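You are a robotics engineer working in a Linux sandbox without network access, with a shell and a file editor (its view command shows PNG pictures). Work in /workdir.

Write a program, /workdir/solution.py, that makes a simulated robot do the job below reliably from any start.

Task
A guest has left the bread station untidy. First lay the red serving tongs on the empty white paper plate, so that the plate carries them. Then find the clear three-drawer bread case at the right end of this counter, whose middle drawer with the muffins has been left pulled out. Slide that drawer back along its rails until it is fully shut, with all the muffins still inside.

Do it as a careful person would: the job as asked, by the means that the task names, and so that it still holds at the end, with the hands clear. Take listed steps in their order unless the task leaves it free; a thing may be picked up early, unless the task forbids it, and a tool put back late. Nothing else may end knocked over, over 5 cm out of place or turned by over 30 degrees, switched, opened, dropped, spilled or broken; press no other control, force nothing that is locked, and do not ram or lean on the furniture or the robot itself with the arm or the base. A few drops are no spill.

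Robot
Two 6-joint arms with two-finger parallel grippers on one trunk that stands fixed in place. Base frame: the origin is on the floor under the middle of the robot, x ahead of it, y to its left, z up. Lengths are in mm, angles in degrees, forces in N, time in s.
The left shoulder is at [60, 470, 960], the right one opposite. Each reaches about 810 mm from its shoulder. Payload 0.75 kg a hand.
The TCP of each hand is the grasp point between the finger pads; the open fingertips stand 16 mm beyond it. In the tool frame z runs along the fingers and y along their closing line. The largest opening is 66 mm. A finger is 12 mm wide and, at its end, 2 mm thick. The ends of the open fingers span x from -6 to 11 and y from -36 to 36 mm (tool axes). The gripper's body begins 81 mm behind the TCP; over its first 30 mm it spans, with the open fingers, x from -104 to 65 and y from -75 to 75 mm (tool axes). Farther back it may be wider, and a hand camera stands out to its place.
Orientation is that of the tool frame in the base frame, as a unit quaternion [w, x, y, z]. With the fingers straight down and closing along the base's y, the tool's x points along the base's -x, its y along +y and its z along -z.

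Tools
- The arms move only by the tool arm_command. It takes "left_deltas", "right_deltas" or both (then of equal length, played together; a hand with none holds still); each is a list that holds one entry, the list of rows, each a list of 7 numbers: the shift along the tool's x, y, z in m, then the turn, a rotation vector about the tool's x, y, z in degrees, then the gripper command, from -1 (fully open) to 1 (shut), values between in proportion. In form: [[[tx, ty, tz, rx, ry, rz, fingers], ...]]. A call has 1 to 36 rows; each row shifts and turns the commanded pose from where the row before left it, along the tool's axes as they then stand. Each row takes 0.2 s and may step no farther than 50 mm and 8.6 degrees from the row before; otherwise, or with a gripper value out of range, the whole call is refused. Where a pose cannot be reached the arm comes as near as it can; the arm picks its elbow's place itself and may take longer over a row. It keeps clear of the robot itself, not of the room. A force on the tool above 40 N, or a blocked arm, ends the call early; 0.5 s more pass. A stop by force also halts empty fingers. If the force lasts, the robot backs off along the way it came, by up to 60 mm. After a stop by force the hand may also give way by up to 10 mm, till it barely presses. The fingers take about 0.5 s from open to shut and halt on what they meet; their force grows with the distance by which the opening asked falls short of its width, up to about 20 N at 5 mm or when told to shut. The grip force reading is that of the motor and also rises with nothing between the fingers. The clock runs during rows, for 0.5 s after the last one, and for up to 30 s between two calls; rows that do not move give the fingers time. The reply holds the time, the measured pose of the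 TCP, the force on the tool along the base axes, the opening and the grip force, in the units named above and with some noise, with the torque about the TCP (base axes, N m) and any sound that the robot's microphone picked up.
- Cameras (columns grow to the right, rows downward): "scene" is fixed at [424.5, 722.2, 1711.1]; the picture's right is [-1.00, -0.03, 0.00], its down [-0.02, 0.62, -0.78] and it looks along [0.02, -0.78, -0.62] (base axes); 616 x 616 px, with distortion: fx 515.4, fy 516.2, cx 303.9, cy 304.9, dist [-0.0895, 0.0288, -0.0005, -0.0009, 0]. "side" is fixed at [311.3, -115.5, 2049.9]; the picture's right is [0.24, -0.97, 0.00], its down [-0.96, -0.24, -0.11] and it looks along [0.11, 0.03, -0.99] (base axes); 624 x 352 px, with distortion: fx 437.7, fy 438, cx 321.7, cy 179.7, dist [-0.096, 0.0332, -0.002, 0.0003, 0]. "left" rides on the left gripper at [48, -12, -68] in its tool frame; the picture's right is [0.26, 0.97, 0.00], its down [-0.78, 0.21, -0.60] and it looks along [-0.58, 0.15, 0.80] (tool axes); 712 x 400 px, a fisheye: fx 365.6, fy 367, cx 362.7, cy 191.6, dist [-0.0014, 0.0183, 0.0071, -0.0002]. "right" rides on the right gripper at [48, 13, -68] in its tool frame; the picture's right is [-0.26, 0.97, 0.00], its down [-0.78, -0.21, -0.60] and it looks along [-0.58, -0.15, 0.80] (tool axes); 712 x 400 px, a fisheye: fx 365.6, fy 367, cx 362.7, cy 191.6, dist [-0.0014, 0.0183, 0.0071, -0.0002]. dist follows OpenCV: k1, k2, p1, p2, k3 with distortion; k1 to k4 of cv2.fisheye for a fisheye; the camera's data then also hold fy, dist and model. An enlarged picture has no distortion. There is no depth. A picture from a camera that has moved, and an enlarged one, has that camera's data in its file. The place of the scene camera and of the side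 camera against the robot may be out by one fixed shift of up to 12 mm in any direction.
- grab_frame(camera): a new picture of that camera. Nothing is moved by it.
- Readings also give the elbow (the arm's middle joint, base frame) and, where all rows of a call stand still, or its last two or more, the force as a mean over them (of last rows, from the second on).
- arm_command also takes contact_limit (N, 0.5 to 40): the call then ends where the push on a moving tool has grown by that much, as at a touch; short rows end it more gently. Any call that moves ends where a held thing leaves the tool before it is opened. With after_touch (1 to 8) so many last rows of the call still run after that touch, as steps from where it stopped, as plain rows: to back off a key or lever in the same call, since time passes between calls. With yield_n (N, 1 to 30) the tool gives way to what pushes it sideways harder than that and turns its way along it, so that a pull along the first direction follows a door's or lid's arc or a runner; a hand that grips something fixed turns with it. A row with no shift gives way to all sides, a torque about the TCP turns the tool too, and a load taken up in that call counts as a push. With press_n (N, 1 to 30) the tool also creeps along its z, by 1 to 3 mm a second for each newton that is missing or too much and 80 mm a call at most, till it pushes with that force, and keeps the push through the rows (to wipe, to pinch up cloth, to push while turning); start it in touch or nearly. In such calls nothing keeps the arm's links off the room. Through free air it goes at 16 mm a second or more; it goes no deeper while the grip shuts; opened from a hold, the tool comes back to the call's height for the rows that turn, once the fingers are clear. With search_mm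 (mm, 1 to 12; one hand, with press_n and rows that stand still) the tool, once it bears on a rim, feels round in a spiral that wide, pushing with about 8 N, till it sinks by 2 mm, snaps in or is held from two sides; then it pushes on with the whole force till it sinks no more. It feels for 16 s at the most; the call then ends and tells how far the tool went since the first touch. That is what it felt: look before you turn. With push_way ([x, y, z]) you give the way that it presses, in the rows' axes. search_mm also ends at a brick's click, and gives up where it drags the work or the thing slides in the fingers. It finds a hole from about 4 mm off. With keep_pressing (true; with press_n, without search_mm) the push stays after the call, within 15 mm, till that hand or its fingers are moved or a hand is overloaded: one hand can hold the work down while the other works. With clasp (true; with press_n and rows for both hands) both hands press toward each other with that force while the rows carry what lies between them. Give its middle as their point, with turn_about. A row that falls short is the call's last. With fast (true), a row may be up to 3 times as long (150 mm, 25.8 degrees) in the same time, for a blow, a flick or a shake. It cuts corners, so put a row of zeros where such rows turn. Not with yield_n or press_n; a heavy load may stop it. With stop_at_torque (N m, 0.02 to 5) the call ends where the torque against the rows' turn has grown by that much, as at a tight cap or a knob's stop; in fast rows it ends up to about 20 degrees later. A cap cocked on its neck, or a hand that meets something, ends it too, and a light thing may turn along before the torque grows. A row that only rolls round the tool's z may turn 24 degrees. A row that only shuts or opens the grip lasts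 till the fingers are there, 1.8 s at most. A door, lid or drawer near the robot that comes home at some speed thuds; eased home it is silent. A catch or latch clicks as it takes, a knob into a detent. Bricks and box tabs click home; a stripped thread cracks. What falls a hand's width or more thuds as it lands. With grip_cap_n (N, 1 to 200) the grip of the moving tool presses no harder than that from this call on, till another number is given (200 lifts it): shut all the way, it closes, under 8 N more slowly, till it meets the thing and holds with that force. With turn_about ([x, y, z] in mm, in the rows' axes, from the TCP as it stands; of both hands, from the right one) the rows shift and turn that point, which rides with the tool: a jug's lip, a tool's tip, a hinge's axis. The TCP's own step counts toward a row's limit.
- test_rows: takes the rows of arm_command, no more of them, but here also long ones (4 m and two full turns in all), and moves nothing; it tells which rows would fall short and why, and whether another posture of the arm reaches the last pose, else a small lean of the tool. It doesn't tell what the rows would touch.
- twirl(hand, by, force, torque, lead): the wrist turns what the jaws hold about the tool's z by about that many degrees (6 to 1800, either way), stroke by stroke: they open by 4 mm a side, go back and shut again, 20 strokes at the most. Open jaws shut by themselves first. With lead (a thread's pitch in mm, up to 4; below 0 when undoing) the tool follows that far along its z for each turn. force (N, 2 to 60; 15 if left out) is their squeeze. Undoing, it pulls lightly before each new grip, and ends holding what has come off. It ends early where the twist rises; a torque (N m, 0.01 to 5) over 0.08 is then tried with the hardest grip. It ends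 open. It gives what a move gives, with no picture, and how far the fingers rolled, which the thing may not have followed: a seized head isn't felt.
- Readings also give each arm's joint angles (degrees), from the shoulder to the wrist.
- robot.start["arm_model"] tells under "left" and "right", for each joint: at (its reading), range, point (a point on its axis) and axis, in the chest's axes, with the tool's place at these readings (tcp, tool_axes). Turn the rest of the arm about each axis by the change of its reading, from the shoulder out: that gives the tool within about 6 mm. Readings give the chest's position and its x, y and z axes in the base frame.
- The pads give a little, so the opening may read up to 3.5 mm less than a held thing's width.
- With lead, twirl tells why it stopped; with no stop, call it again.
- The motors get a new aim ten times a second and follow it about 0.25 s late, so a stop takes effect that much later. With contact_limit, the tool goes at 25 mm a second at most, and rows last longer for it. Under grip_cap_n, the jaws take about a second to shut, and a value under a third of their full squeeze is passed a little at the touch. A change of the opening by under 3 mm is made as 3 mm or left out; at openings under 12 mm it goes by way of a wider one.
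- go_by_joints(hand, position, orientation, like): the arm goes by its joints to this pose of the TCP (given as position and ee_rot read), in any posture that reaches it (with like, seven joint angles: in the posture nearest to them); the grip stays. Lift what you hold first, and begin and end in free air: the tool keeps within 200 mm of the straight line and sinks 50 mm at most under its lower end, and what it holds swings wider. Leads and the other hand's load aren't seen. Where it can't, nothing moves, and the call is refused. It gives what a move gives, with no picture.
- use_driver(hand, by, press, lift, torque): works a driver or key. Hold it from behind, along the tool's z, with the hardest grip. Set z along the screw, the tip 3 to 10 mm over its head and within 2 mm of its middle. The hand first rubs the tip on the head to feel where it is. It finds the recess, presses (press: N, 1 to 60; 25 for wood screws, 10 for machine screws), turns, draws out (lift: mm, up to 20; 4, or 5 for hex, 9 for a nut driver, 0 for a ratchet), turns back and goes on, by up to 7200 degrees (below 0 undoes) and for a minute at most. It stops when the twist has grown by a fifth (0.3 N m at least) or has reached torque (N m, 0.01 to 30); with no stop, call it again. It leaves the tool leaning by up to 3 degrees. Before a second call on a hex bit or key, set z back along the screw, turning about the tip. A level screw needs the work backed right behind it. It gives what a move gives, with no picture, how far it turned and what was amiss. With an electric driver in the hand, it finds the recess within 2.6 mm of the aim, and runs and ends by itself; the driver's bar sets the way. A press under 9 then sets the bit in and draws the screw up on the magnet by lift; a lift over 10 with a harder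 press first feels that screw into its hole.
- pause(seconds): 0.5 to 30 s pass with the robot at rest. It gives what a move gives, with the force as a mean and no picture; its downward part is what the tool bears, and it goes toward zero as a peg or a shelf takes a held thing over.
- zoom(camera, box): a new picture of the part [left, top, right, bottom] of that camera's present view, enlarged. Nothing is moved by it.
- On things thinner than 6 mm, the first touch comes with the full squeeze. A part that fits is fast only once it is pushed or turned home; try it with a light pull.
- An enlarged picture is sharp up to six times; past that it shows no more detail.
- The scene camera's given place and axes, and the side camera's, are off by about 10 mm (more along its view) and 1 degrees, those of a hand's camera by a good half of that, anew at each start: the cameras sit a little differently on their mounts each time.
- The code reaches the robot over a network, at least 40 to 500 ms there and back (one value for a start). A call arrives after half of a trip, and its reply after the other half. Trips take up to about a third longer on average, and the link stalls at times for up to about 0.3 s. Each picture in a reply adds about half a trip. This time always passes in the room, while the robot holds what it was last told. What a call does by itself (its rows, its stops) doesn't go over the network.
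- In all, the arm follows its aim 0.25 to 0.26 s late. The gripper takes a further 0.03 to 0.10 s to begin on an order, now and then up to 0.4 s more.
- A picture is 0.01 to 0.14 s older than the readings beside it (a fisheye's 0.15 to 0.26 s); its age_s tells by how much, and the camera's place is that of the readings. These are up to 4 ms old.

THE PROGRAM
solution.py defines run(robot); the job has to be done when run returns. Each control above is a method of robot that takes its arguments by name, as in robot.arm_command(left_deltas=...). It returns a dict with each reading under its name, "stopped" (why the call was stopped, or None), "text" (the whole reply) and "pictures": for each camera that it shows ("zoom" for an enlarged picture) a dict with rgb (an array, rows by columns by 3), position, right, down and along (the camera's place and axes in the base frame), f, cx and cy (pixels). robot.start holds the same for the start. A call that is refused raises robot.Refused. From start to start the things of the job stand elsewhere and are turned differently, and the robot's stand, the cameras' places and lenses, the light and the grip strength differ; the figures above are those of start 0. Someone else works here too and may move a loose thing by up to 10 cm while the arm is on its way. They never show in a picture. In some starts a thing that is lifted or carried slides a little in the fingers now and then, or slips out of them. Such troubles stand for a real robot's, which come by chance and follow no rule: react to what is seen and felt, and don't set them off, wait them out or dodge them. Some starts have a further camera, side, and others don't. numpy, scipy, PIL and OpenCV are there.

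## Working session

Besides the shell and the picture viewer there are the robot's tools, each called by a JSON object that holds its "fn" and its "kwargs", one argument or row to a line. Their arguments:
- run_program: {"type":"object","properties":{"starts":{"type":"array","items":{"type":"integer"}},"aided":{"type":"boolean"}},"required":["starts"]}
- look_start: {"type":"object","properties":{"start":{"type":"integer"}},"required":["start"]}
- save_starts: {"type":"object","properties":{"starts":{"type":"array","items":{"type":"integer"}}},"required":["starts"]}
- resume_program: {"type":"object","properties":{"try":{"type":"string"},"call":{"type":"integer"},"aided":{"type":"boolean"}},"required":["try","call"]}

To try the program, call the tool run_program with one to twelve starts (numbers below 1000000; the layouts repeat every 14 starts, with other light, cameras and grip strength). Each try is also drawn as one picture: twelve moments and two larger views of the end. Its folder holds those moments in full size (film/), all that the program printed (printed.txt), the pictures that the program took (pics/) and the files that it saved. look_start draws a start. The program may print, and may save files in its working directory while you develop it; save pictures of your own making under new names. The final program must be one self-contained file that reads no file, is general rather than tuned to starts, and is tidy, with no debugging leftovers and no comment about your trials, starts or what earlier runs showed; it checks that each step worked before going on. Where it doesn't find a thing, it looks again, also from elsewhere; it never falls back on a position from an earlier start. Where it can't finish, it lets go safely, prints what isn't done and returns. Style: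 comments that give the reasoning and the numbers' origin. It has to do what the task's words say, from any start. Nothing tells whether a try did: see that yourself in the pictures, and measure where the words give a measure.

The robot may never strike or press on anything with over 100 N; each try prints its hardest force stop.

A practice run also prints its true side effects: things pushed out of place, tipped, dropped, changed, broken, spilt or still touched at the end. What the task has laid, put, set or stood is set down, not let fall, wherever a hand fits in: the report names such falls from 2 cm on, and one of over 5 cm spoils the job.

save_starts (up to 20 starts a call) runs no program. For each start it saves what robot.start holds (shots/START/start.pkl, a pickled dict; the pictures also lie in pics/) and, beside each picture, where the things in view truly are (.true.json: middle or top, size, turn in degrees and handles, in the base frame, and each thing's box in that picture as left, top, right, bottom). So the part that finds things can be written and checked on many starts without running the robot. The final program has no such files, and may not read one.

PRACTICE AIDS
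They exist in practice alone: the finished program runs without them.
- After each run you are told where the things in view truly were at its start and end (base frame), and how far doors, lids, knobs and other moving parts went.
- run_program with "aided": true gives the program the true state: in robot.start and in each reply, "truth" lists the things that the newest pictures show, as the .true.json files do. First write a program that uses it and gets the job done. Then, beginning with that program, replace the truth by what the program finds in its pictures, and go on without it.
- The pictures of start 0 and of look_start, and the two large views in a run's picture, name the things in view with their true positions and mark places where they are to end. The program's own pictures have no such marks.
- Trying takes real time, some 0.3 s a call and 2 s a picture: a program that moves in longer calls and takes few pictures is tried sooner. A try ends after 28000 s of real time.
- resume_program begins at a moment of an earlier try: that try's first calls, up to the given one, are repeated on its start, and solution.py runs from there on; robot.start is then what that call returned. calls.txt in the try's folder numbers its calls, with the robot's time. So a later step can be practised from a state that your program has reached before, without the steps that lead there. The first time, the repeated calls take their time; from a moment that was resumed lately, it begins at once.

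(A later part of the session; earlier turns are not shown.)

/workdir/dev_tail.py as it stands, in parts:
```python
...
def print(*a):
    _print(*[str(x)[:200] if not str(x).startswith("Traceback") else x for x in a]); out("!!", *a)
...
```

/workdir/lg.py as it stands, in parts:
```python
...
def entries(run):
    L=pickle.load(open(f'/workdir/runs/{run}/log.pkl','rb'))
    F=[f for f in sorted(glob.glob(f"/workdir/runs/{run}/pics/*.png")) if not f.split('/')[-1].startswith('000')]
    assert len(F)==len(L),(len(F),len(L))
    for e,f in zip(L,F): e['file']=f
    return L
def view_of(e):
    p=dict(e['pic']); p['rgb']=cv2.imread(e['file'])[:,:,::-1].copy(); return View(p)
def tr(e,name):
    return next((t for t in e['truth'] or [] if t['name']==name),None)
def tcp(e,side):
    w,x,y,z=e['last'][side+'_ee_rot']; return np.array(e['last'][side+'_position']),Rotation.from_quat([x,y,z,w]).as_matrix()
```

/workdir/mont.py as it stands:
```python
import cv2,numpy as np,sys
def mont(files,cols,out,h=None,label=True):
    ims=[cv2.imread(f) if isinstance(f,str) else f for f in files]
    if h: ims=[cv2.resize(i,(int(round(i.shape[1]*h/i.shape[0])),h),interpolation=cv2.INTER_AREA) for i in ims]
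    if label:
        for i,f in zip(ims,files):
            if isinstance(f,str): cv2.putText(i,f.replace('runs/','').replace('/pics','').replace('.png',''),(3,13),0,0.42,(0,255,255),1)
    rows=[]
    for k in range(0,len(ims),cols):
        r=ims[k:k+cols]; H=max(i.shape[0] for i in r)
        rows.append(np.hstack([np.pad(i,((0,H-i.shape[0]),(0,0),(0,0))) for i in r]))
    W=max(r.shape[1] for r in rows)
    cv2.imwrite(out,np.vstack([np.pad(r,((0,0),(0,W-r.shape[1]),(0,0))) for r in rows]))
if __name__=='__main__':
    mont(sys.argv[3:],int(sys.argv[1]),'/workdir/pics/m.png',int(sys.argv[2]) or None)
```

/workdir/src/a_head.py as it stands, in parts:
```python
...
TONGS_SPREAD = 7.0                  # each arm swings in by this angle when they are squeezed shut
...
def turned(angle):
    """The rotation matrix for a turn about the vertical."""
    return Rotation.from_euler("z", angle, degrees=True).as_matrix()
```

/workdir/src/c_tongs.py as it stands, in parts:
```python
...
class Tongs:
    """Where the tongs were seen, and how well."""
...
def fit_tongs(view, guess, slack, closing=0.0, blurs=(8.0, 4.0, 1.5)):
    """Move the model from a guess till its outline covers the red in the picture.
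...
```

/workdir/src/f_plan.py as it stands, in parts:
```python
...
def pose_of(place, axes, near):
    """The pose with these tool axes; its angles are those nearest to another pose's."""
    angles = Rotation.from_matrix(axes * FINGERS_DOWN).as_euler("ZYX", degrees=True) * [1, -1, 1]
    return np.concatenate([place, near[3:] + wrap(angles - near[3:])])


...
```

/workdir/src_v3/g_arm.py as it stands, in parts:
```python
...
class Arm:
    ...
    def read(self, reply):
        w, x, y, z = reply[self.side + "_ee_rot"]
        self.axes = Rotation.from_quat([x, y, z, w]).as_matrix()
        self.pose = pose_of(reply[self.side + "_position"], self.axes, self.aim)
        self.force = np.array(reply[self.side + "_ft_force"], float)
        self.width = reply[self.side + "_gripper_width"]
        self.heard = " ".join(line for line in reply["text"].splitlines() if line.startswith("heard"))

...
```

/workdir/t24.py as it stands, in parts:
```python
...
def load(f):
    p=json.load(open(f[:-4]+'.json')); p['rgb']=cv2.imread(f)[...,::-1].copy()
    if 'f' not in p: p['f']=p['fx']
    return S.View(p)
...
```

```bash
cd /workdir && cat t32.py; grep -l "fingers are at" runs/*/printed.txt; for r in 025_start178 025_start97 024_start97; do echo == $r; awk '/@@ gripped/,/@@ opened/' runs/$r/trace.txt | grep -v '^##' | cut -c1-150; done
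```

```text
import re,glob,sys
import numpy as np
for f in sorted(sum([glob.glob(a+'*/trace.txt') for a in sys.argv[1:]],[])):
    on=False; seq=[]; short=None
    for l in open(f):
        if l.startswith('@@ bottom'): on=True; seq=[]; short=None; hd=float(l.split('[')[1].split()[3]); tl=float(l.split('[')[1].split()[4])
        m=re.search(r'## carry .* short (\S+)',l)
        if m and short is None: short=m.group(1)
        m=re.search(r' [lr] \d+ \[ *(\S+) +(\S+) +(\S+) *\] F.*T\[(\S+), (\S+), (\d+)\] y(\S+) t(\d+) f(\d+)',l)
        if m and on: seq.append(list(map(float,m.groups())))
        if on and (l.startswith('@@ carried') or 'let go on' in l):
            on=False; s=np.array(seq)
            ahead='blades' if abs((s[0,6]-hd+180)%360-180)<90 else 'hinge '
            print(f.split('/')[1].replace('start','').ljust(8),ahead,'tilt %.0f short'%tl,str(short).rjust(3),'t',''.join('%x'%min(int(t),15) for t in s[:,7]).ljust(15),'dz %.0f>%.0f'%(s[1,5]-s[1,2],s[-1,5]-s[-1,2]),'z %.0f..%.0f'%(s[1:,5].min(),s[1:,5].max()),'foot last5 %.0f'%s[-5:,8].min())
runs/016_start27/printed.txt
runs/016_start28/printed.txt
runs/016_start30/printed.txt
runs/016_start31/printed.txt
runs/016_start35/printed.txt
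runs/016_start47/printed.txt
runs/025_start102/printed.txt
runs/025_start107/printed.txt
== 025_start178
@@ gripped pose [506.1 201.2 884.5 -48.5  35.6  -0.8] lead [-0.6 -0.4 -0.3  0.5 -0.  -0.5] w 10.4
 24 t52 l 12 [503.5 204.3 942.3] F [ -0.   1. -11.] w 10.4 T[544, 179, 938] y124 t1 f920 
@@ lifted pose [503.5 204.3 942.3 -48.8  36.4   0.1] lead [ 2.2 -3.6 22.2 -0.1  2.6  0.4] w 10.4
 25 pic scene T[544, 179, 939] y124 t1 f921
 26 t54 l 5 [500.8 176.9 960.3] F [-13.   7.  -4.] w 10.4 T[538, 147, 959] y117 t3 f933 
 27 t56 l 6 [497.4 146.6 944.4] F [-14.   9.  -3.] w 10.4 T[530, 112, 941] y109 t2 f921 
 28 t58 l 5 [493.8 119.2 943.9] F [-15.   9.  -3.] w 10.4 T[522, 81, 930] y103 t10 f898 
 29 t60 l 6 [490.1  79.7 942.8] F [-13.  11.  -0.] w 10.4 T[518, 41, 928] y102 t10 f896 
 30 t62 l 6 [486.   38.9 943.4] F [-14.  14.  -4.] w 10.4 T[515, 1, 929] y103 t9 f898 
 31 t64 l 6 [481.8   0.8 944.9] F [-17.  16.  -3.] w 10.4 T[512, -40, 925] y103 t9 f894 
 32 t65 l 6 [476.  -40.9 943.3] F [-17.  20.  -4.] w 10.4 T[506, -82, 923] y102 t10 f891 
@@ carried pose [476.  -40.9 943.3 -70.2  36.8  -0.1] lead [-0.1 -3.1  8.5  0.3  1.  -0.3] w 10.4
 33 pic left 
 34 pic scene 
 35 t68 l 7 [477.  -42.8 922.2] F [ 3. -3.  6.] w 10.4 T[507, -84, 904] y102 t7 f877 P[490, -74, 883] 
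 36 t70 l 2 [475.8 -41.6 914.6] F [-12.  12.  -1.] w 10.4 T[506, -83, 900] y103 t3 f880 P[490, -74, 877] 
 37 t71 l 2 [476.3 -42.  913.7] F [-2.  2.  5.] w 10.4 T[507, -83, 899] y103 t2 f880 P[490, -74, 876] 
 38 t72 l 2 [476.4 -42.2 909.9] F [-2.  2.  4.] w 10.4 T[507, -83, 897] y103 t0 f882 P[491, -75, 873] 
 39 t73 l 2 [476.5 -42.3 909.7] F [-4.  4.  5.] w 10.4 T[507, -84, 897] y103 t1 f881 
 40 t74 l 2 [476.5 -42.3 909.6] F [-7.  8.  6.] w 10.4  
 41 t75 l 2 [476.6 -42.3 909.5] F [-12.  15.   5.] w 10.4 T[507, -84, 896] y103 t0 f881 
 42 t76 l 2 [476.6 -42.3 909.4] F [-4.  5. 11.] w 10.4  
 43 t77 l 2 [476.6 -42.4 909.2] F [-16.  17.   9.] w 10.4 P[491, -76, 873] 
 44 t78 l 2 [476.4 -42.4 909.4] F [-8.  9.  4.] w 10.4  
@@ down pose [476.4 -42.4 909.4 -69.9  36.4  -0.3] lead [-1.1 -1.  -0.2  0.3  0.3 -0.6] w 10.4
 45 t81 l 4 [476.5 -42.4 909.5] F [ 4. -4.  1.] w 22.3 T[503, -84, 897] y105 t0 f882 P[492, -75, 873] 
 46 t83 l 4 [476.5 -42.4 909.5] F [ 4. -5.  2.] w 35.3 T[499, -85, 897] y107 t0 f882 
 47 t85 l 4 [476.5 -42.4 909.5] F [ 5. -4.  2.] w 65.9 T[494, -85, 897] y110 t0 f882 
@@ opened pose [476.5 -42.4 909.5 -70.   36.3  -0.3] lead [-1.2 -1.  -0.3  0.4  0.4 -0.6] w 65.9
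== 025_start97
@@ gripped pose [537.3 209.1 882.1  46.6  36.9   1.7] lead [-1.8 -1.9 -0.9 -0.4 -0.1  0.1] w 10.3
 41 t119 l 12 [536.8 210.8 934.3] F [  1.  -0. -11.] w 10.3 T[564, 258, 931] y-139 t2 f914 
@@ lifted pose [536.8 210.8 934.3  47.   37.2   1.3] lead [-1.1 -3.8 27.8  2.1 -0.2 -4.1] w 10.3
 42 pic scene 
 43 t122 l 6 [530.3 188.1 939.6] F [ 20. -19.  -3.] w 10.3 T[568, 230, 934] y-151 t1 f917 
 44 t124 l 6 [521.  169.9 936.6] F [ 19. -17.  -2.] w 10.3 T[566, 204, 930] y-163 t2 f912 
 45 t126 l 6 [514.9 147.1 937.8] F [ 17. -17.  -3.] w 10.3 T[566, 172, 930] y-175 t2 f912 
 46 t128 l 6 [507.  127.1 937.8] F [ 17. -17.  -3.] w 10.3 T[562, 142, 929] y173 t2 f910 
 47 t130 l 6 [498.9 106.2 939.8] F [ 16. -16.  -4.] w 10.3 T[555, 110, 929] y161 t3 f908 
 48 t132 l 6 [489.2  83.1 939.2] F [  8. -11.  -4.] w 10.3 T[543, 76, 926] y149 t4 f904 
 49 t134 l 6 [481.9  65.4 942.7] F [-1. -1. -7.] w 10.3 T[533, 47, 928] y138 t4 f906 
 50 t136 l 6 [493.8  41.5 961.9] F [-16.  15.  -4.] w 10.3 T[538, 12, 947] y125 t2 f929 
 51 t138 l 6 [504.7  22.  941.4] F [-20.  16.  -3.] w 10.1 T[543, -17, 921] y114 t5 f897 
 52 t140 l 6 [515.1   1.3 941.8] F [-23.  18.  -4.] w 10.1 T[545, -44, 921] y102 t5 f897 
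@@ carried pose [515.1   1.3 941.8 -69.7  37.1  -0. ] lead [ 0.9 -3.3  6.8 -0.   0.9 -0.2] w 10.1
 53 pic left 
 54 pic scene 
 55 t143 l 3 [515.4   0.6 941.9] F [-23.  18.  -4.] w 10.1 T[545, -45, 921] y102 t5 f897 
 56 t144 l 5 [523.8  -9.4 941.6] F [-20.  20.  -3.] w 10.1 T[562, -49, 921] y112 t5 f896 
@@ carried pose [523.8  -9.4 941.6 -60.2  36.4   0.1] lead [-0.9 -5.1  7.5  0.2  1.5 -0.2] w 10.1
 57 pic left 
 58 pic scene 
 59 t148 l 6 [526.1 -10.9 923.8] F [ 4. -3.  4.] w 10.1 T[564, -51, 904] y112 t4 f881 
 60 t149 l 2 [525.8 -11.  919. ] F [ 3. -2.  5.] w 10.1 T[563, -51, 899] y112 t5 f875 
 61 t150 l 2 [525.  -11.  916.4] F [ 4. -4.  6.] w 10.1 T[562, -51, 896] y112 t5 f872 P[529, -19, 874] 
 62 t152 l 2 [524.7 -10.6 914.8] F [-9.  9.  3.] w 10.1 T[562, -50, 894] y112 t5 f871 P[529, -19, 877] 
 63 t153 l 2 [524.4 -10.2 910.5] F [-21.  19.   0.] w 10.1 T[562, -50, 893] y112 t2 f874 P[529, -19, 873] 
 64 t154 l 2 [524.5 -10.2 910.4] F [-11.   9.   5.] w 10.1  
 65 t155 l 2 [524.7 -10.4 910.2] F [-20.  20.   5.] w 10.1  
 66 t156 l 2 [524.9 -10.8 910. ] F [-13.  15.   9.] w 10.1 T[562, -50, 892] y112 t2 f874 P[529, -20, 873] 
 67 t158 l 2 [525.5 -11.6 910.3] F [-20.  20.   8.] w 10.1 T[563, -51, 892] y112 t2 f874 P[530, -20, 873] 
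 68 t159 l 2 [525.6 -11.7 910.5] F [ 19. -16.  11.] w 10.1  
@@ down pose [525.6 -11.7 910.5 -59.6  36.6   0. ] lead [-3.5 -2.1 -1.3 -0.1 -0.  -0.6] w 10.1
 69 t161 l 4 [524.5 -10.8 907.4] F [ 9. -8.  7.] w 21.9 T[559, -52, 893] y114 t2 f875 P[526, -22, 873] 
 70 t163 l 4 [524.3 -10.8 907.3] F [-7.  7.  0.] w 36.6 T[554, -53, 893] y117 t2 f875 
 71 t164 l 4 [523.6 -10.7 907. ] F [-6.  6.  1.] w 66.0 T[550, -54, 893] y120 t2 f875 
@@ opened pose [523.6 -10.7 907.  -59.5  36.1  -0.2] lead [-1.5 -3.1  2.2 -0.2  0.5 -0.4] w 66.0
== 024_start97
@@ gripped pose [511.1 339.  889.  -89.6  37.   -2.2] lead [-2.8 -0.7 -3.2  0.3  0.3 -0.6] w 11.7
 32 t69 l 11 [508.6 338.8 930.8] F [  4.  -1. -10.] w 11.7 T[494, 338, 922] y-100 t5 f895 
@@ lifted pose [508.6 338.8 930.8 -91.4  37.1  -0.2] lead [ 0.8 -0.5 20.2 -1.8  0.1  3.4] w 11.7
 33 pic scene T[494, 338, 923] y-100 t5 f895
 34 t72 l 6 [511.2 302.  933.3] F [16. -0. -5.] w 11.7 T[496, 301, 924] y-98 t5 f894 
 35 t74 l 6 [510.4 260.7 933.9] F [-6.  4. -6.] w 11.7 T[496, 260, 925] y-95 t5 f895 
 36 t76 l 6 [516.1 221.1 942.8] F [-17.   6.  -1.] w 11.7 T[502, 219, 933] y-93 t4 f905 
 37 t78 l 6 [516.5 177.7 930.2] F [-17.   9.  -2.] w 11.7 T[502, 176, 920] y-90 t5 f891 
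 38 t80 l 6 [520.3 134.1 931.1] F [-18.  10.  -0.] w 11.7 T[506, 133, 920] y-88 t9 f880 
 39 t82 l 6 [522.2  90.8 929.6] F [-18.  12.   0.] w 11.7 T[508, 89, 918] y-85 t8 f879 
 40 t84 l 6 [525.7  46.5 931.2] F [-19.  16.  -3.] w 11.7 T[513, 44, 919] y-81 t8 f880 P[531, -22, 874] 
 41 t86 l 6 [528.6   2.4 931.2] F [-22.  19.  -4.] w 11.7 T[516, 0, 919] y-79 t8 f880 P[536, -65, 875] 
@@ carried pose [528.6   2.4 931.2 -70.5  37.1   0.4] lead [-0.5 -4.9  4.7  0.5  0.8 -0.3] w 11.7
 42 pic left P[536, -65, 874]
 43 pic scene 
 44 t89 l 5 [530.8  -0.2 923.5] F [ 6. -4.  7.] w 11.7 T[518, -2, 911] y-79 t7 f876 P[536, -71, 883] 
 45 t90 l 2 [529.7   1.1 915.9] F [-22.  19.  -3.] w 11.7 T[517, -1, 904] y-79 t4 f878 P[536, -71, 880] 
 46 t91 l 2 [529.8   0.9 913.4] F [-10.  10.   2.] w 11.7 T[517, 0, 901] y-79 t3 f878 P[536, -71, 878] 
 47 t93 l 2 [529.2   0.5 908.2] F [-18.  15.   0.] w 11.7 T[516, -1, 896] y-78 t1 f879 P[535, -73, 876] 
 48 t94 l 2 [529.    0.7 906.5] F [-8.  8.  3.] w 11.7 T[516, -1, 894] y-78 t0 f879 P[535, -72, 875] 
 49 t95 l 2 [529.1   0.7 903.9] F [-18.  14.   1.] w 11.7 T[516, 0, 892] y-79 t1 f874 P[535, -73, 873] 
 50 t96 l 2 [529.    0.5 903.7] F [-7.  7.  7.] w 11.7 T[516, 0, 891] y-79 t1 f874 
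 51 t98 l 2 [529.1   0.4 903.5] F [-2.  4.  9.] w 11.7  
 52 t99 l 2 [529.1   0.3 903.4] F [ 6. -3.  8.] w 11.7 T[516, -1, 891] y-79 t1 f874 
@@ down pose [529.1   0.3 903.4 -69.9  36.3  -0.2] lead [-2.2 -1.8 -2.2  0.6  0.1 -0.8] w 11.7
 53 t101 l 4 [529.   -0.2 902.4] F [ 8. -6.  7.] w 23.7 T[521, 0, 892] y-76 t2 f874 
 54 t103 l 4 [528.9   0.  901.9] F [0. 0. 4.] w 35.2 T[526, 1, 892] y-74 t2 f873 P[537, -78, 873] 
 55 t104 l 4 [528.4   0.2 901. ] F [ 6. -5.  6.] w 66.0 T[528, 1, 892] y-73 t4 f875 P[538, -78, 873] 
@@ opened pose [528.4   0.2 901.  -69.6  36.2  -0.5] lead [-1.5 -1.7  0.2  0.3  0.2 -0.5] w 66.0
@@ gripped pose [522.7  23.1 894.3 -69.3  36.5  -1. ] lead [-1.1 -0.3 -4.8  0.2 -0.3 -0.2] w 8.7
 87 t200 l 11 [521.2  25.6 919.1] F [  3.  -2. -10.] w 8.7 T[511, 16, 926] y-78 t11 f891 P[532, -83, 873] 
 88 t202 l 5 [524.5  23.1 937. ] F [ 20. -14.  -4.] w 8.7 T[516, 9, 943] y-81 t16 f882 P[531, -83, 873] 
@@ lifted pose [524.5  23.1 937.  -70.1  37.3   0.5] lead [-1.  -3.2 34.3 -0.9  3.2  1.5] w 8.7
 89 pic scene 
 90 t206 l 3 [523.1  22.6 937. ] F [ 3. -3. -9.] w 8.7 T[514, 8, 943] y-81 t16 f882 
 91 t207 l 5 [519.   -3.5 962.8] F [-20.  18.  -6.] w 8.7 T[511, -18, 969] y-77 t14 f914 
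 92 t209 l 6 [512.5 -31.6 936.7] F [-23.  23.  -5.] w 8.7 T[507, -46, 943] y-73 t16 f881 
 93 t211 l 5 [505.9 -61.2 935.8] F [-25.  27.  -5.] w 8.7 T[501, -75, 942] y-70 t16 f881 
@@ carried pose [505.9 -61.2 935.8 -60.7  37.    0.6] lead [-0.8 -2.8  7.2  0.8  1.1 -0.5] w 8.7
 94 pic left T[502, -75, 942] y-70 t16 f881
 95 pic scene 
 96 t216 l 6 [506.8 -61.9 918.4] F [ 5. -5.  5.] w 8.7 T[502, -76, 925] y-70 t16 f865 P[532, -84, 889] 
 97 t217 l 2 [507.  -61.7 917.4] F [-13.  14.  -1.] w 8.7 T[502, -76, 924] y-70 t15 f865 
 98 t218 l 2 [506.6 -61.8 916.4] F [-8. 10.  3.] w 8.7 T[502, -76, 923] y-70 t15 f865 
 99 t220 l 2 [507.1 -61.9 913.4] F [-20.  24.  -0.] w 9.0 T[502, -76, 920] y-70 t13 f867 P[532, -83, 887] 
100 t221 l 2 [506.8 -61.7 909.2] F [ 7. -8.  7.] w 8.7 T[502, -75, 917] y-70 t11 f869 P[532, -83, 884] 
101 t222 l 2 [506.5 -61.2 907.2] F [-21.  24.   0.] w 8.7 T[502, -75, 915] y-70 t10 f870 P[532, -82, 883] 
102 t223 l 2 [506.7 -61.  903.2] F [-22.  22.   1.] w 8.7 T[502, -74, 912] y-70 t8 f873 P[532, -83, 880] 
103 t225 l 2 [505.6 -60.1 896. ] F [-1.  1.  4.] w 8.7 T[500, -73, 905] y-69 t4 f879 P[532, -83, 875] 
104 t226 l 2 [505.4 -60.3 894.1] F [-6.  7.  4.] w 8.7 T[500, -73, 903] y-69 t3 f880 P[531, -83, 873] 
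105 t227 l 2 [505.4 -60.4 893.9] F [-22.  25.   3.] w 8.7  
106 t228 l 2 [505.4 -60.4 894. ] F [-17.  18.   3.] w 8.7  
@@ down pose [505.4 -60.4 894.  -60.3  35.2  -0. ] lead [-1.8 -1.9 -1.   0.7  0.5 -0.5] w 8.7
107 t230 l 4 [506.3 -59.8 894.3] F [-20.  23.   0.] w 23.7 T[508, -71, 903] y-65 t3 f880 
108 t232 l 4 [508.3 -60.7 893.9] F [ 19. -19.  10.] w 36.8 T[514, -68, 893] y-62 t2 f875 P[531, -84, 873] 
109 t235 l 4 [509.5 -59.7 894.9] F [ 1. -2. -0.] w 65.8 T[513, -69, 893] y-62 t2 f875 P[530, -85, 873] 
@@ opened pose [509.5 -59.7 894.9 -59.2  36.1  -0.6] lead [-5.9 -2.6 -1.9 -0.4 -0.4 -0. ] w 65.8
```

```bash
cd /workdir && python3 -c "
import pickle
L=pickle.load(open('runs/025_start111/log.pkl','rb'))
for e in L:
    if e['n'] in (36,47,48):
        print(e['n'],e['cam'],e['tag'],[t for t in e['truth'] if t['name']=='roll tongs'])
"; ls runs/025_start111/pics | grep png | tr '\n' ' '; ls runs | sed 's/_.*//' | uniq -c | tr '\n' ' '
```

```text
36 scene  [{'name': 'roll tongs', 'centre': [568.0, 235.0, 939.0], 'size': [269.0, 45.0, 30.0], 'yaw': -138.0, 'tilt': 0, 'foot_top_z': [924.0, 955.0], 'handles': [[582.0, 267.0, 939.0]]}]
47 left carried [{'name': 'roll tongs', 'centre': [518.0, -2.0, 924.0], 'size': [269.0, 45.0, 30.0], 'yaw': 111.0, 'tilt': 19, 'foot_top_z': [865.0, 983.0], 'handles': [[542.0, -25.0, 935.0]]}]
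48 scene  [{'name': 'roll tongs', 'centre': [518.0, -2.0, 924.0], 'size': [269.0, 45.0, 30.0], 'yaw': 111.0, 'tilt': 19, 'foot_top_z': [865.0, 983.0], 'handles': [[542.0, -25.0, 935.0]]}]
000_left.png 000_right.png 000_scene.png 000_side.png 005_scene.png 006_scene.png 007_scene.png 008_scene.png 009_scene.png 013_left.png 014_scene.png 016_left.png 019_scene.png 024_scene.png 028_left.png 029_scene.png 032_left.png 035_left.png 046_scene.png 060_left.png 061_scene.png 083_scene.png 130_scene.png 131_scene.png       1 003       1 004       1 005       1 006       7 007      10 008       5 009       3 010       3 011      10 015       6 016      10 017       8 024       8 025 
```

```bash
cd /workdir && cat lg.py base.py | head -70; cat > t33.py <<'E'
import pickle,glob,sys,cv2,numpy as np
ims=[]
for d in sys.argv[1:]:
    L=pickle.load(open(d+'/log.pkl','rb'))
    pics=sorted(p for p in glob.glob(d+'/pics/*.png') if '/000_' not in p)
    for e,p in zip(L,pics):
        if e['tag']=='carried':
            im=cv2.imread(p); cv2.putText(im,d[5:]+' '+str(e['n']),(5,20),0,.6,(0,255,0),2); ims.append(cv2.resize(im,None,fx=.7,fy=.7))
while len(ims)%3: ims.append(ims[0]*0)
cv2.imwrite('/tmp/m.png',np.vstack([np.hstack(ims[i:i+3]) for i in range(0,len(ims),3)]))
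E
python3 t33.py runs/025_start111 runs/025_start178 runs/025_start97 runs/024_start97 runs/025_start113 runs/025_start45 runs/025_start86
```

```text
from dv import *
from mont import mont
import time,sys
exec(''.join(open(f).read() for f in sorted(glob.glob('/workdir/src/[a-f]_*.py'))))
np.set_printoptions(precision=1,suppress=True,linewidth=220)
def entries(run):
    L=pickle.load(open(f'/workdir/runs/{run}/log.pkl','rb'))
    F=[f for f in sorted(glob.glob(f"/workdir/runs/{run}/pics/*.png")) if not f.split('/')[-1].startswith('000')]
    assert len(F)==len(L),(len(F),len(L))
    for e,f in zip(L,F): e['file']=f
    return L
def view_of(e):
    p=dict(e['pic']); p['rgb']=cv2.imread(e['file'])[:,:,::-1].copy(); return View(p)
def tr(e,name):
    return next((t for t in e['truth'] or [] if t['name']==name),None)
def tcp(e,side):
    w,x,y,z=e['last'][side+'_ee_rot']; return np.array(e['last'][side+'_position']),Rotation.from_quat([x,y,z,w]).as_matrix()
import numpy as np, pickle, cv2
from scipy.spatial.transform import Rotation as Rot, Slerp
np.set_printoptions(precision=1,suppress=True,linewidth=200)
Z=np.array([0,0,1.])
def q2m(q): return Rot.from_quat([q[1],q[2],q[3],q[0]]).as_matrix()
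def m2q(R):
    q=Rot.from_matrix(R).as_quat(); return [float(q[3]),float(q[0]),float(q[1]),float(q[2])]
def tool(head,tilt,roll=0):
    return (Rot.from_euler('z',head,degrees=True)*Rot.from_euler('y',180-tilt,degrees=True)*Rot.from_euler('z',roll,degrees=True)).as_matrix()
LOG=[]
class Arm:
    def __init__(s,robot,side):
        s.robot=robot; s.side=side; s.g=-1; s.take(robot.start); s.cp=s.p.copy(); s.cR=s.R.copy()
    def take(s,r):
        k=s.side+'_'; s.p=np.array(r[k+'position']); s.R=q2m(r[k+'ee_rot']); s.F=np.array(r[k+'ft_force']); s.w=r[k+'gripper_width']; s.q=np.array(r[k+'joint angles']); s.r=r; s.gf=r[k+'grip_force']
    def rows(s,p,R,step,turn,hold):
        ang=np.degrees(Rot.from_matrix(s.cR.T@R).magnitude())
        n=max(1,int(np.ceil(max(np.linalg.norm(p-s.cp)/step,ang/turn))))
        sl=Slerp([0,1],Rot.from_matrix([s.cR,R])); out=[]; a,A=s.cp,s.cR
        for k in range(1,n+1):
            b=s.cp+(p-s.cp)*k/n; B=sl(k/n).as_matrix()
            out.append([*map(float,A.T@(b-a)/1000),*map(float,Rot.from_matrix(A.T@B).as_rotvec(degrees=True)),float(s.g)]); a,A=b,B
        return out+[[0,0,0,0,0,0,float(s.g)]]*hold
    def go(s,p,R=None,step=30,turn=7,hold=0,tag='',**kw):
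        p=np.array(p,float); R=s.cR if R is None else R
        rows=s.rows(p,R,step,turn,hold)
        for i in range(0,len(rows),36):
            r=s.robot.arm_command(**{s.side+'_deltas':[rows[i:i+36]]},**kw); s.take(r)
            if r['stopped']: break
        s.cp,s.cR=p,R
        s.say(tag)
        return r
    def say(s,tag):
        r=s.r
        extra=[l for l in r['text'].split('\n') if 'joints allow' not in l and not l.startswith(('left_','right_','chest','time_s'))]
        print(tag,'t',r.get('time_s'),'cmd',s.cp,'err',s.p-s.cp,'rot',Rot.from_matrix(s.R@s.cR.T).as_rotvec(degrees=True),'F',s.F,'w',s.w,s.gf,'q',s.q[[0,1,3,4,5,6]],r['stopped'],[e for e in extra if 'joints allow' not in e] or '')
    def pic(s,tag,cam=None,box=None):
        cam=cam or s.side
        r=s.robot.grab_frame(camera=cam) if box is None else s.robot.zoom(camera=cam,box=box)
        p=list(r['pictures'].values())[0]
        LOG.append(dict(tag=tag,cam=cam,pic=p,p=s.p.copy(),R=s.R.copy(),q=s.q.copy(),w=s.w,truth=r.get('truth') or s.r.get('truth')))
        pickle.dump(LOG,open('log.pkl','wb'))
        return p
def thing(r,name): return [t for t in r['truth'] if t['name']==name][0]
```

View /tmp/m.png

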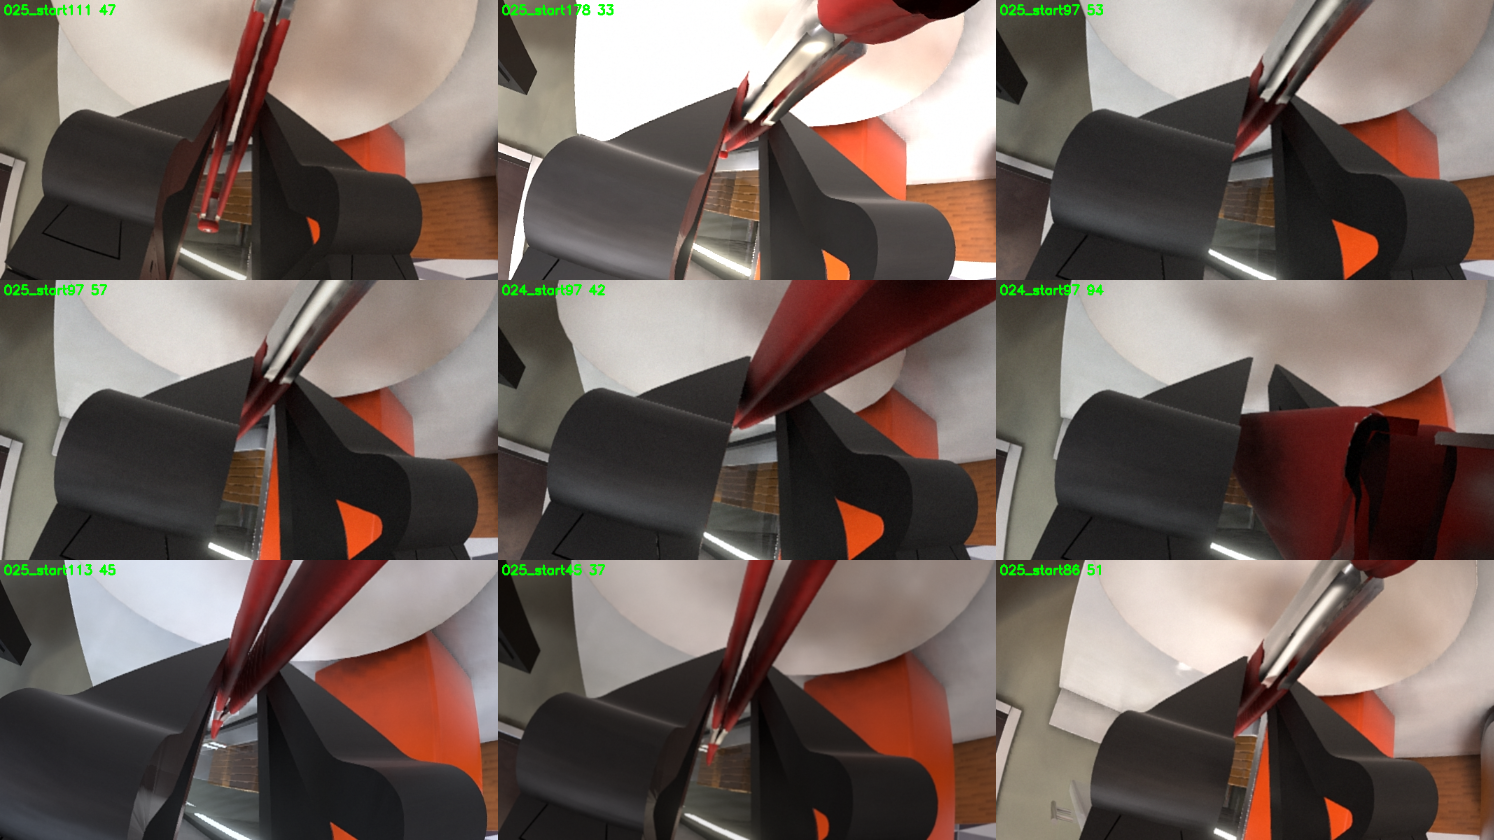

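```bash
cd /workdir && cat > t34.py <<'E'
from lg import *
import re,os
def cases():
    for d in sorted(glob.glob('runs/*')):
        run=d[5:]
        if not os.path.exists(d+'/log.pkl') or not os.path.exists(d+'/trace.txt'): continue
        try: L=entries(run)
        except Exception as ex: continue
        T=open(d+'/trace.txt').read().split('\n')
        for e in L:
            if e.get('tag')!='carried' or not tr(e,'roll tongs'): continue
            i=next(i for i,l in enumerate(T) if l.startswith('%3d pic'%e['n']))
            short=float(re.search(r'short (\S+)',[l for l in T[:i] if l.startswith('## carry')][-1]).group(1))
            m=[l for l in T[:i] if l.startswith('## hand')][-1]
            mount=np.array(list(map(float,re.findall(r'\[([^\]]*)\]',m)[-1].split())))
            tz=float(re.findall(r'\[([^\]]*)\]',m)[0].split()[2])
            gz=float([l for l in T[:i] if l.startswith('@@ gripped')][-1].split('[')[1].split()[2])
            p,R=tcp(e,e['cam']); v=view_of(e); v.origin+=R@mount
            pose=pose_of(p,R,np.zeros(6)); t=tr(e,'roll tongs')
            if not 8<e['last'][e['cam']+'_gripper_width']<20: continue
            flip=180.*round((t['yaw']-pose[3])/180)
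            dz=t['handles'][0][2]-t['centre'][2]
            yield run,e,v,pose,Tongs(np.array([short,0,tz-gz]),turned(flip)),t,dz
if __name__=='__main__':
  for run,e,v,pose,ih,t,dz in cases():
    H=turned(pose[3]); t0=time.time(); res=[]
    for a in (-12,0,12,24):
        ax=H@ih.axes; Rr=Rotation.from_rotvec(ax[:,1]*a,degrees=True).as_matrix()
        f=fit_tongs(v,Tongs(pose[:3]+Rr@H@ih.place,Rr@ax),(4,4,10,2),TONGS_SPREAD)
        res.append((f.match,-np.degrees(np.arcsin(f.axes[2,0])),f.seen,(f.place-pose[:3])@H-ih.place))
    b=max(res,key=lambda r:r[0])
    print(run,e['n'],'flip %.0f tilt %.0f'%(abs(ih.heading),pose[4]),'true t%d dz%+d foot %d'%(t['tilt'],dz,t['foot_top_z'][0]-pose[2]),'| %.2f %.1f'%b[:2],b[3],'|',' '.join('%.2f/%.0f'%r[:2] for r in res),'%.1fs'%(time.time()-t0))
E
python3 t34.py
```

```text
009_start14 38 flip 180 tilt 32 true t5 dz+1 foot -19 | 0.99 -1.8 [-0.6  1.5  0.4] | 0.99/-2 0.99/-2 0.99/-2 0.00/-2 0.1s
009_start14 42 flip 180 tilt 32 true t6 dz+1 foot -18 | 0.99 -1.3 [-0.2  1.2  0.7] | 0.99/-2 0.99/-1 0.99/-1 0.00/-1 0.1s
009_start16 45 flip 180 tilt 37 true t4 dz+0 foot -31 | 0.97 4.9 [-0.7  1.2 -1.5] | 0.97/5 0.97/5 0.97/5 0.97/6 0.2s
009_start19 31 flip 180 tilt 37 true t4 dz-2 foot -17 | 0.96 -4.5 [ 4.4  0.5 -0. ] | 0.96/-5 0.96/-4 0.96/-5 0.00/-4 0.1s
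009_start21 35 flip 180 tilt 37 true t2 dz+0 foot -26 | 0.98 -0.7 [17.3  0.9  0.8] | 0.98/-1 0.98/-1 0.98/-0 0.00/0 0.2s
009_start7 31 flip 180 tilt 37 true t2 dz+0 foot -24 | 0.97 3.4 [11.4  1.4  4. ] | 0.97/1 0.97/1 0.97/1 0.97/3 0.2s
011_start7 94 flip 180 tilt 37 true t0 dz+0 foot -21 | 0.98 0.4 [13.2  0.8  0.8] | 0.98/0 0.98/-0 0.98/-0 0.97/5 0.3s
015_start20 40 flip 0 tilt 32 true t3 dz+1 foot -27 | 0.99 3.9 [ 5.   0.2 -6.3] | 0.99/4 0.99/6 0.99/6 0.43/24 0.1s
015_start33 39 flip 180 tilt 32 true t4 dz-2 foot -18 | 0.92 -6.8 [ 8.  -0.6  1.4] | 0.85/-15 0.92/-7 0.87/-5 0.00/-3 0.3s
015_start45 39 flip 0 tilt 32 true t2 dz+1 foot -30 | 0.98 2.5 [-0.2 -0.2 -6.5] | 0.98/2 0.98/3 0.98/3 0.98/6 0.2s
015_start49 32 flip 180 tilt 37 true t1 dz+0 foot -23 | 0.98 0.4 [ 7.7 -0.5  0.3] | 0.97/-0 0.98/0 0.98/0 0.00/1 0.2s
015_start60 35 flip 0 tilt 32 true t1 dz+1 foot -26 | 1.00 -0.6 [ 3.1  0.  -2. ] | 1.00/-1 1.00/-1 0.99/1 0.00/35 0.1s
015_start70 37 flip 180 tilt 31 true t6 dz+1 foot -22 | 0.95 -2.4 [4.8 0.2 0. ] | 0.95/-2 0.94/-3 0.94/-3 0.00/1 0.1s
015_start77 41 flip 180 tilt 37 true t1 dz+0 foot -21 | 0.96 -0.2 [ 2.7 -1.2  1.5] | 0.91/-14 0.96/-0 0.96/3 0.96/6 0.4s
015_start86 34 flip 180 tilt 37 true t3 dz+0 foot -31 | 0.97 4.6 [-0.1 -0.6  2.6] | 0.97/-0 0.97/2 0.97/4 0.97/5 0.2s
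015_start89 46 flip 180 tilt 37 true t3 dz-1 foot -17 | 0.95 -4.8 [ 5.6  0.4 -1.4] | 0.95/-5 0.95/-5 0.95/-5 0.00/-4 0.1s
015_start97 34 flip 0 tilt 37 true t4 dz+2 foot -38 | 1.00 1.5 [ 1.8 -0.2 -2.1] | 1.00/1 1.00/2 1.00/4 0.00/52 0.1s
016_start27 75 flip 0 tilt 37 true t3 dz-2 foot -30 | 0.99 -2.8 [ 1.8  0.9 -1.7] | 0.99/-3 0.99/-3 0.99/-3 0.00/41 0.1s
016_start28 73 flip 180 tilt 37 true t9 dz+4 foot -30 | 0.97 3.6 [4.5 0.1 2.6] | 0.96/-1 0.97/4 0.97/4 0.97/8 0.2s
016_start30 63 flip 180 tilt 36 true t5 dz+2 foot -37 | 0.98 6.3 [9.7 0.3 2.5] | 0.88/-9 0.97/2 0.98/6 0.98/6 0.2s
016_start31 65 flip 0 tilt 37 true t2 dz-1 foot -27 | 0.99 0.8 [-0.6  2.3 -5.4] | 0.99/-1 0.99/0 0.99/1 0.00/50 0.2s
016_start35 65 flip 180 tilt 32 true t1 dz+0 foot -25 | 1.00 2.3 [ 0.5 -1.1  1.5] | 1.00/1 1.00/2 1.00/3 1.00/4 0.1s
016_start47 62 flip 180 tilt 37 true t4 dz+1 foot -27 | 0.96 -0.7 [8.5 0.6 1.7] | 0.91/-11 0.96/-1 0.96/-1 0.96/4 0.2s
024_start1001 61 flip 180 tilt 37 true t3 dz+1 foot -18 | 0.97 -0.0 [-1.1  2.2 -4.3] | 0.97/-0 0.97/-0 0.97/0 0.00/0 0.1s
024_start1001 108 flip 180 tilt 37 true t3 dz+1 foot -32 | 0.99 6.9 [-0.9 -0.7 -1.8] | 0.99/7 0.99/7 0.99/8 0.99/8 0.1s
024_start104 38 flip 0 tilt 36 true t2 dz-1 foot -23 | 0.99 -1.7 [ 3.1  0.3 -2. ] | 0.99/-2 0.99/-0 0.99/2 0.00/30 0.2s
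024_start104 43 flip 0 tilt 37 true t2 dz-1 foot -24 | 0.99 -2.4 [ 1.8  0.1 -1.8] | 0.99/-2 0.98/1 0.98/5 0.33/26 0.1s
024_start113 37 flip 0 tilt 32 true t3 dz+2 foot -29 | 0.99 7.0 [ 0.8  1.7 -5.9] | 0.99/7 0.99/7 0.99/8 0.99/8 0.1s
024_start175 32 flip 180 tilt 37 true t4 dz+2 foot -19 | 0.95 -1.0 [ 4.4  2.1 -2.1] | 0.95/-1 0.95/-1 0.95/-0 0.00/-1 0.2s
024_start175 78 flip 180 tilt 37 true t2 dz+0 foot -28 | 0.97 1.3 [15.3 -0.  -1.7] | 0.97/2 0.97/1 0.97/2 0.00/3 0.1s
024_start178 40 flip 180 tilt 37 true t6 dz+4 foot -44 | 0.97 6.5 [15.6  1.7 -7.1] | 0.97/6 0.97/6 0.96/7 0.97/7 0.1s
024_start187 33 flip 180 tilt 37 true t3 dz-2 foot -17 | 0.92 -7.4 [ 4.  -1.7  2.7] | 0.92/-8 0.92/-7 0.00/-7 0.00/-4 0.2s
024_start194 38 flip 0 tilt 32 true t7 dz-1 foot -30 | 0.99 -1.0 [-1.6  3.  -2.5] | 0.99/-4 0.99/-1 0.99/-0 0.61/29 0.1s
024_start194 42 flip 0 tilt 32 true t7 dz-1 foot -31 | 0.99 -3.7 [ 0.1  0.6 -0.2] | 0.99/-4 0.99/-1 0.99/-0 0.54/28 0.1s
024_start97 42 flip 0 tilt 37 true t8 dz+5 foot -51 | 1.00 7.8 [-0.4  0.5 -3.6] | 1.00/7 1.00/7 1.00/8 0.81/26 0.2s
024_start97 94 flip 0 tilt 37 true t16 dz+9 foot -54 | 0.98 24.6 [-15.9  -0.9  -0.2] | 0.00/-22 0.00/-33 0.93/28 0.98/25 0.3s
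025_start111 47 flip 180 tilt 37 true t19 dz+11 foot -74 | 0.97 29.7 [7.5 0.6 3.6] | 0.00/23 0.00/24 0.97/29 0.97/30 0.2s
025_start113 45 flip 0 tilt 32 true t6 dz+4 foot -35 | 0.98 9.6 [-0.3  1.7 -8.5] | 0.98/10 0.98/10 0.98/10 0.98/8 0.1s
025_start178 33 flip 180 tilt 37 true t10 dz-6 foot -52 | 0.92 -2.1 [  1.8 -14.1   3.9] | 0.88/-8 0.90/-5 0.92/-2 0.00/-2 0.2s
025_start45 37 flip 0 tilt 32 true t3 dz-2 foot -30 | 0.98 5.2 [ 1.3  2.  -7.9] | 0.98/4 0.98/5 0.98/5 0.41/25 0.1s
025_start86 51 flip 180 tilt 37 true t4 dz-1 foot -29 | 0.93 8.8 [ 4.7 -5.5  8.2] | 0.83/-3 0.86/-1 0.91/7 0.93/9 0.2s
025_start97 53 flip 180 tilt 37 true t5 dz-3 foot -44 | 0.83 -0.5 [ 7.6 -7.6  6.2] | 0.73/-11 0.83/-0 0.82/-2 0.00/5 0.2s
025_start97 57 flip 180 tilt 36 true t5 dz-3 foot -45 | 0.86 0.7 [ 6.5 -8.9  9.4] | 0.85/-10 0.86/1 0.00/7 0.00/11 0.2s
```

```bash
cd /workdir && cp -r src src_v4 && sed -n 55,215p src/h_job.py
```

```text
    def survey(self):
        station = self.station
        self.seek("plate", find_plate)
        self.seek("counter", lambda view: find_edge(view, station.places["plate"]))
        self.seek("holder", lambda view: find_holder(view, station.places["plate"], station.heading))
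        self.seek("muffins", lambda view: find_muffins(view, station.heading))

    def find_tongs_and_plate(self):
        """A fresh look at the two loose things. Gives the tongs, and whether the plate carries them."""
        last = self.station.places["plate"]
        plate, view = self.seek("plate", lambda view: find_plate(view, last) or find_plate(view))
        tongs = find_tongs(view)    # in one picture, the camera's error is the same for both
        if not tongs:
            tongs, view = self.seek("tongs", find_tongs)
        # One picture doesn't tell their height: on the plate they are that much nearer to the camera.
        lifted = view.on_level(tongs.place, ON_PLATE_Z)
        off = apart(lifted, plate.place)
        note("tongs", tongs.match, tongs.seen, tongs.place, tongs.heading, "off", off)
        return Tongs(lifted if off < PLATE_RADIUS else tongs.place, turned(tongs.heading)), off < WELL_ON_PLATE

    def tie(self, tongs, held=False):
        """Set the fixed cameras' shifts by these tongs, whose place an arm knows; follow the plate."""
        station = self.station
        for camera in set(self.shifts) & set(station.cameras.values()):
            view = self.view(camera)
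            seen = fit_tongs(view, tongs.level(), FAR_SLACK, TONGS_SPREAD) if held else find_tongs(view, tongs)
            if camera == station.cameras["plate"]:
                plate = find_plate(view, station.places["plate"])
                if plate:
                    station.enter("plate", camera, plate)
            note("tie", camera, seen and (seen.match, seen.seen, wrap(seen.heading - tongs.heading), tongs.place - seen.place), self.shifts[camera])
            if seen and seen.sure and abs(wrap(seen.heading - tongs.heading)) < 20.0:
                # The camera is off by 8 cm at most, and once it is tied only the arm's own error is left.
                by = (tongs.place - seen.place) * [1, 1, 0]
                if np.linalg.norm(by) < (45.0 if self.shifts[camera].any() else 100.0):
                    self.shifts[camera] += by
                    station.shift(camera, by)

    # The tongs

    def lay_tongs(self):
        """Handle the tongs, leg by leg and afresh after each setback, till they are seen on the plate."""
        for tries in itertools.count():
            tongs, on_plate = self.find_tongs_and_plate()
            if on_plate:
                return
            if tries == 10:
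                raise Trouble("too many tries at the tongs went wrong")
            leg = plan_leg(self.station, tongs.place, grips_on(tongs.heading))
            arm = self.arms[leg.grip.side]
            try:
                self.put(arm, *self.pick(arm, tongs, leg))
            except Setback as setback:
                print(f"Trying again: {setback}.")
            finally:
                self.withdraw(arm)

    def line_up(self, arm, tongs, leg):
        """Come down over the tongs in stages, led by the hand camera. Gives them and the grip's pose."""
        hover = above(leg.start, LOOK_HEIGHTS[0])
        arm.swing(bearing(arm.side, hover))
        arm.travel(hover)
        stage, planned_for = 0, None
        for _ in range(12):
            tongs = find_tongs(arm.view(), tongs)
            if tongs is None:
                raise Setback("the hand camera doesn't show the tongs")
            note("hand", stage, tongs.match, tongs.seen, tongs.place, tongs.heading, Rotation.from_matrix(turned(tongs.heading).T @ tongs.axes).as_rotvec(degrees=True), arm.mount)
            flip = 180.0 * round((arm.aim[3] - tongs.heading) / 180.0)      # either end may be ahead
            heading = tongs.heading + flip
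            if planned_for is None or apart(tongs.place, planned_for) > 25.0:
                # Only now is it known where the station stands for the arms, or the tongs were moved.
                if stage > 0:
                    arm.reach(raised(arm.pose, 35.0, 20.0))
                self.tie(tongs)
                leg = plan_leg(self.station, tongs.place, grips_on(tongs.heading, [arm.side], [flip]))
                other = plan_leg(self.station, tongs.place, grips_on(tongs.heading))
                note("plan", leg, other)
                if other.cost < leg.cost - 1.5:
                    raise Setback("the tongs call for another grip")
                if leg.margin < -18.0:      # the hand's balls are about that much too big
                    raise Trouble("no arm has room to take the tongs to the plate")
                stage, planned_for = 0, tongs.place
            start = taking(leg.grip, tongs.place, heading)
            ahead, aside, _ = (arm.pose - above(start, LOOK_HEIGHTS[stage]))[:3] @ turned(heading)
            twist = abs(arm.pose[3] - start[3])
            if stage == 2 and abs(aside) < 4.0 and abs(ahead) < 12.0 and twist < 4.0:
                return tongs, start
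            # Come down a stage only when roughly in line, lest the hand sweep sideways low down.
            if stage < 2 and np.hypot(ahead, aside) < 30.0 and twist < 15.0:
                stage += 1
            arm.reach(above(start, LOOK_HEIGHTS[stage]), within=5.0, tries=2)
        raise Setback("the hand doesn't come into line with the tongs")

    def pick(self, arm, tongs, leg):
        """Take the tongs and lift them. Gives the grip, their pose in the hand, and the hand's level."""
        tongs, start = self.line_up(arm, tongs, leg)
        arm.reach(raised(start, 14.0), step=8.0)
        arm.sink(start[2], start[2])
        mark("bottom", arm)
        if arm.pose[2] > start[2] + 9.0:
            raise Setback("the fingers stand on something")
        arm.set_fingers(1.0)
        mark("gripped", arm)
        self.check_hold(arm)
        # The fingers have centred the tongs and turned them into line.
        offset = (tongs.place - arm.pose[:3]) @ turned(arm.pose[3]) * [1, 0, 1]
        flip = 180.0 * round((tongs.heading - arm.pose[3]) / 180.0)
        lifted = raised(pose_at(arm.pose[:3], *start[3:5]), CARRY_HEIGHT)
        arm.reach(lifted, within=8.0, step=8.0)
        mark("lifted", arm)
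        self.check_hold(arm)
        return Grip(arm.side, start[3], flip, start[4], offset[0], 0.0), Tongs(offset, turned(flip)), lifted[2]

    @staticmethod
    def check_hold(arm):
        if not HELD_WIDTH[0] < arm.width < HELD_WIDTH[1]:
            raise Setback(f"the fingers are at {arm.width:.0f} mm, so they don't hold both arms of the tongs")

    def put(self, arm, grip, in_hand, level):
        """Carry the tongs to the plate, or to a spot on the way to it, and set them down."""
        leg = None
        for _ in range(4):
            hand = turned(arm.pose[3])
            tongs = Tongs(arm.pose[:3] + hand @ in_hand.place, hand @ in_hand.axes)
            self.tie(tongs, held=True)
            grip = grip._replace(heading=arm.pose[3])
            last, leg = leg, plan_leg(self.station, tongs.place - CARRY_HEIGHT * UP, [grip])
            note("carry", leg)
            plate = self.station.places["plate"]
            # On arrival, see whether the plate is still there. A correction of under 15 mm gains nothing.
            if last and last.onto_plate == leg.onto_plate and (
                    not leg.onto_plate or apart(tongs.place, plate) < apart(leg.goal, plate) + 15.0):
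                break
            self.carry(arm, carried(leg.end, level))
            mark("carried", arm)
        rest = leg.goal[2] - in_hand.place[2]
        arm.reach(raised(arm.pose, rest + 18.0 - arm.pose[2]), step=6.0)
        if not arm.sink(rest - 28.0, rest):
            raise Setback("nothing bears the tongs where they were to lie")
        mark("down", arm)
        arm.set_fingers(0.3, -0.1, -1.0)    # by steps, so that the tongs don't spring open
        mark("opened", arm)

    def carry(self, arm, end):
        """Take the held tongs to a pose, in steps so short that the arm's sag is made up for on the way."""
        start = pose_at(arm.pose[:3], arm.pose[3], end[4])
        via = carried(best_way(arm.side, start, end, self.station)[1], end[2])
        for pose in np.vstack([between(start, via, 45.0), between(via, end, 45.0)]):
            arm.reach(pose)
            self.check_hold(arm)
        if np.linalg.norm((arm.pose - end)[:3]) > 8.0:
            arm.reach(end)

    def withdraw(self, arm):
        """Set down what the hand still holds, draw it up off the counter and tuck the arm."""
        if arm.fingers > -1.0:
            for _ in range(3):
                if arm.width < 2.0 or arm.sink(TONGS_Z - 20.0, ON_PLATE_Z):
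                    break
```

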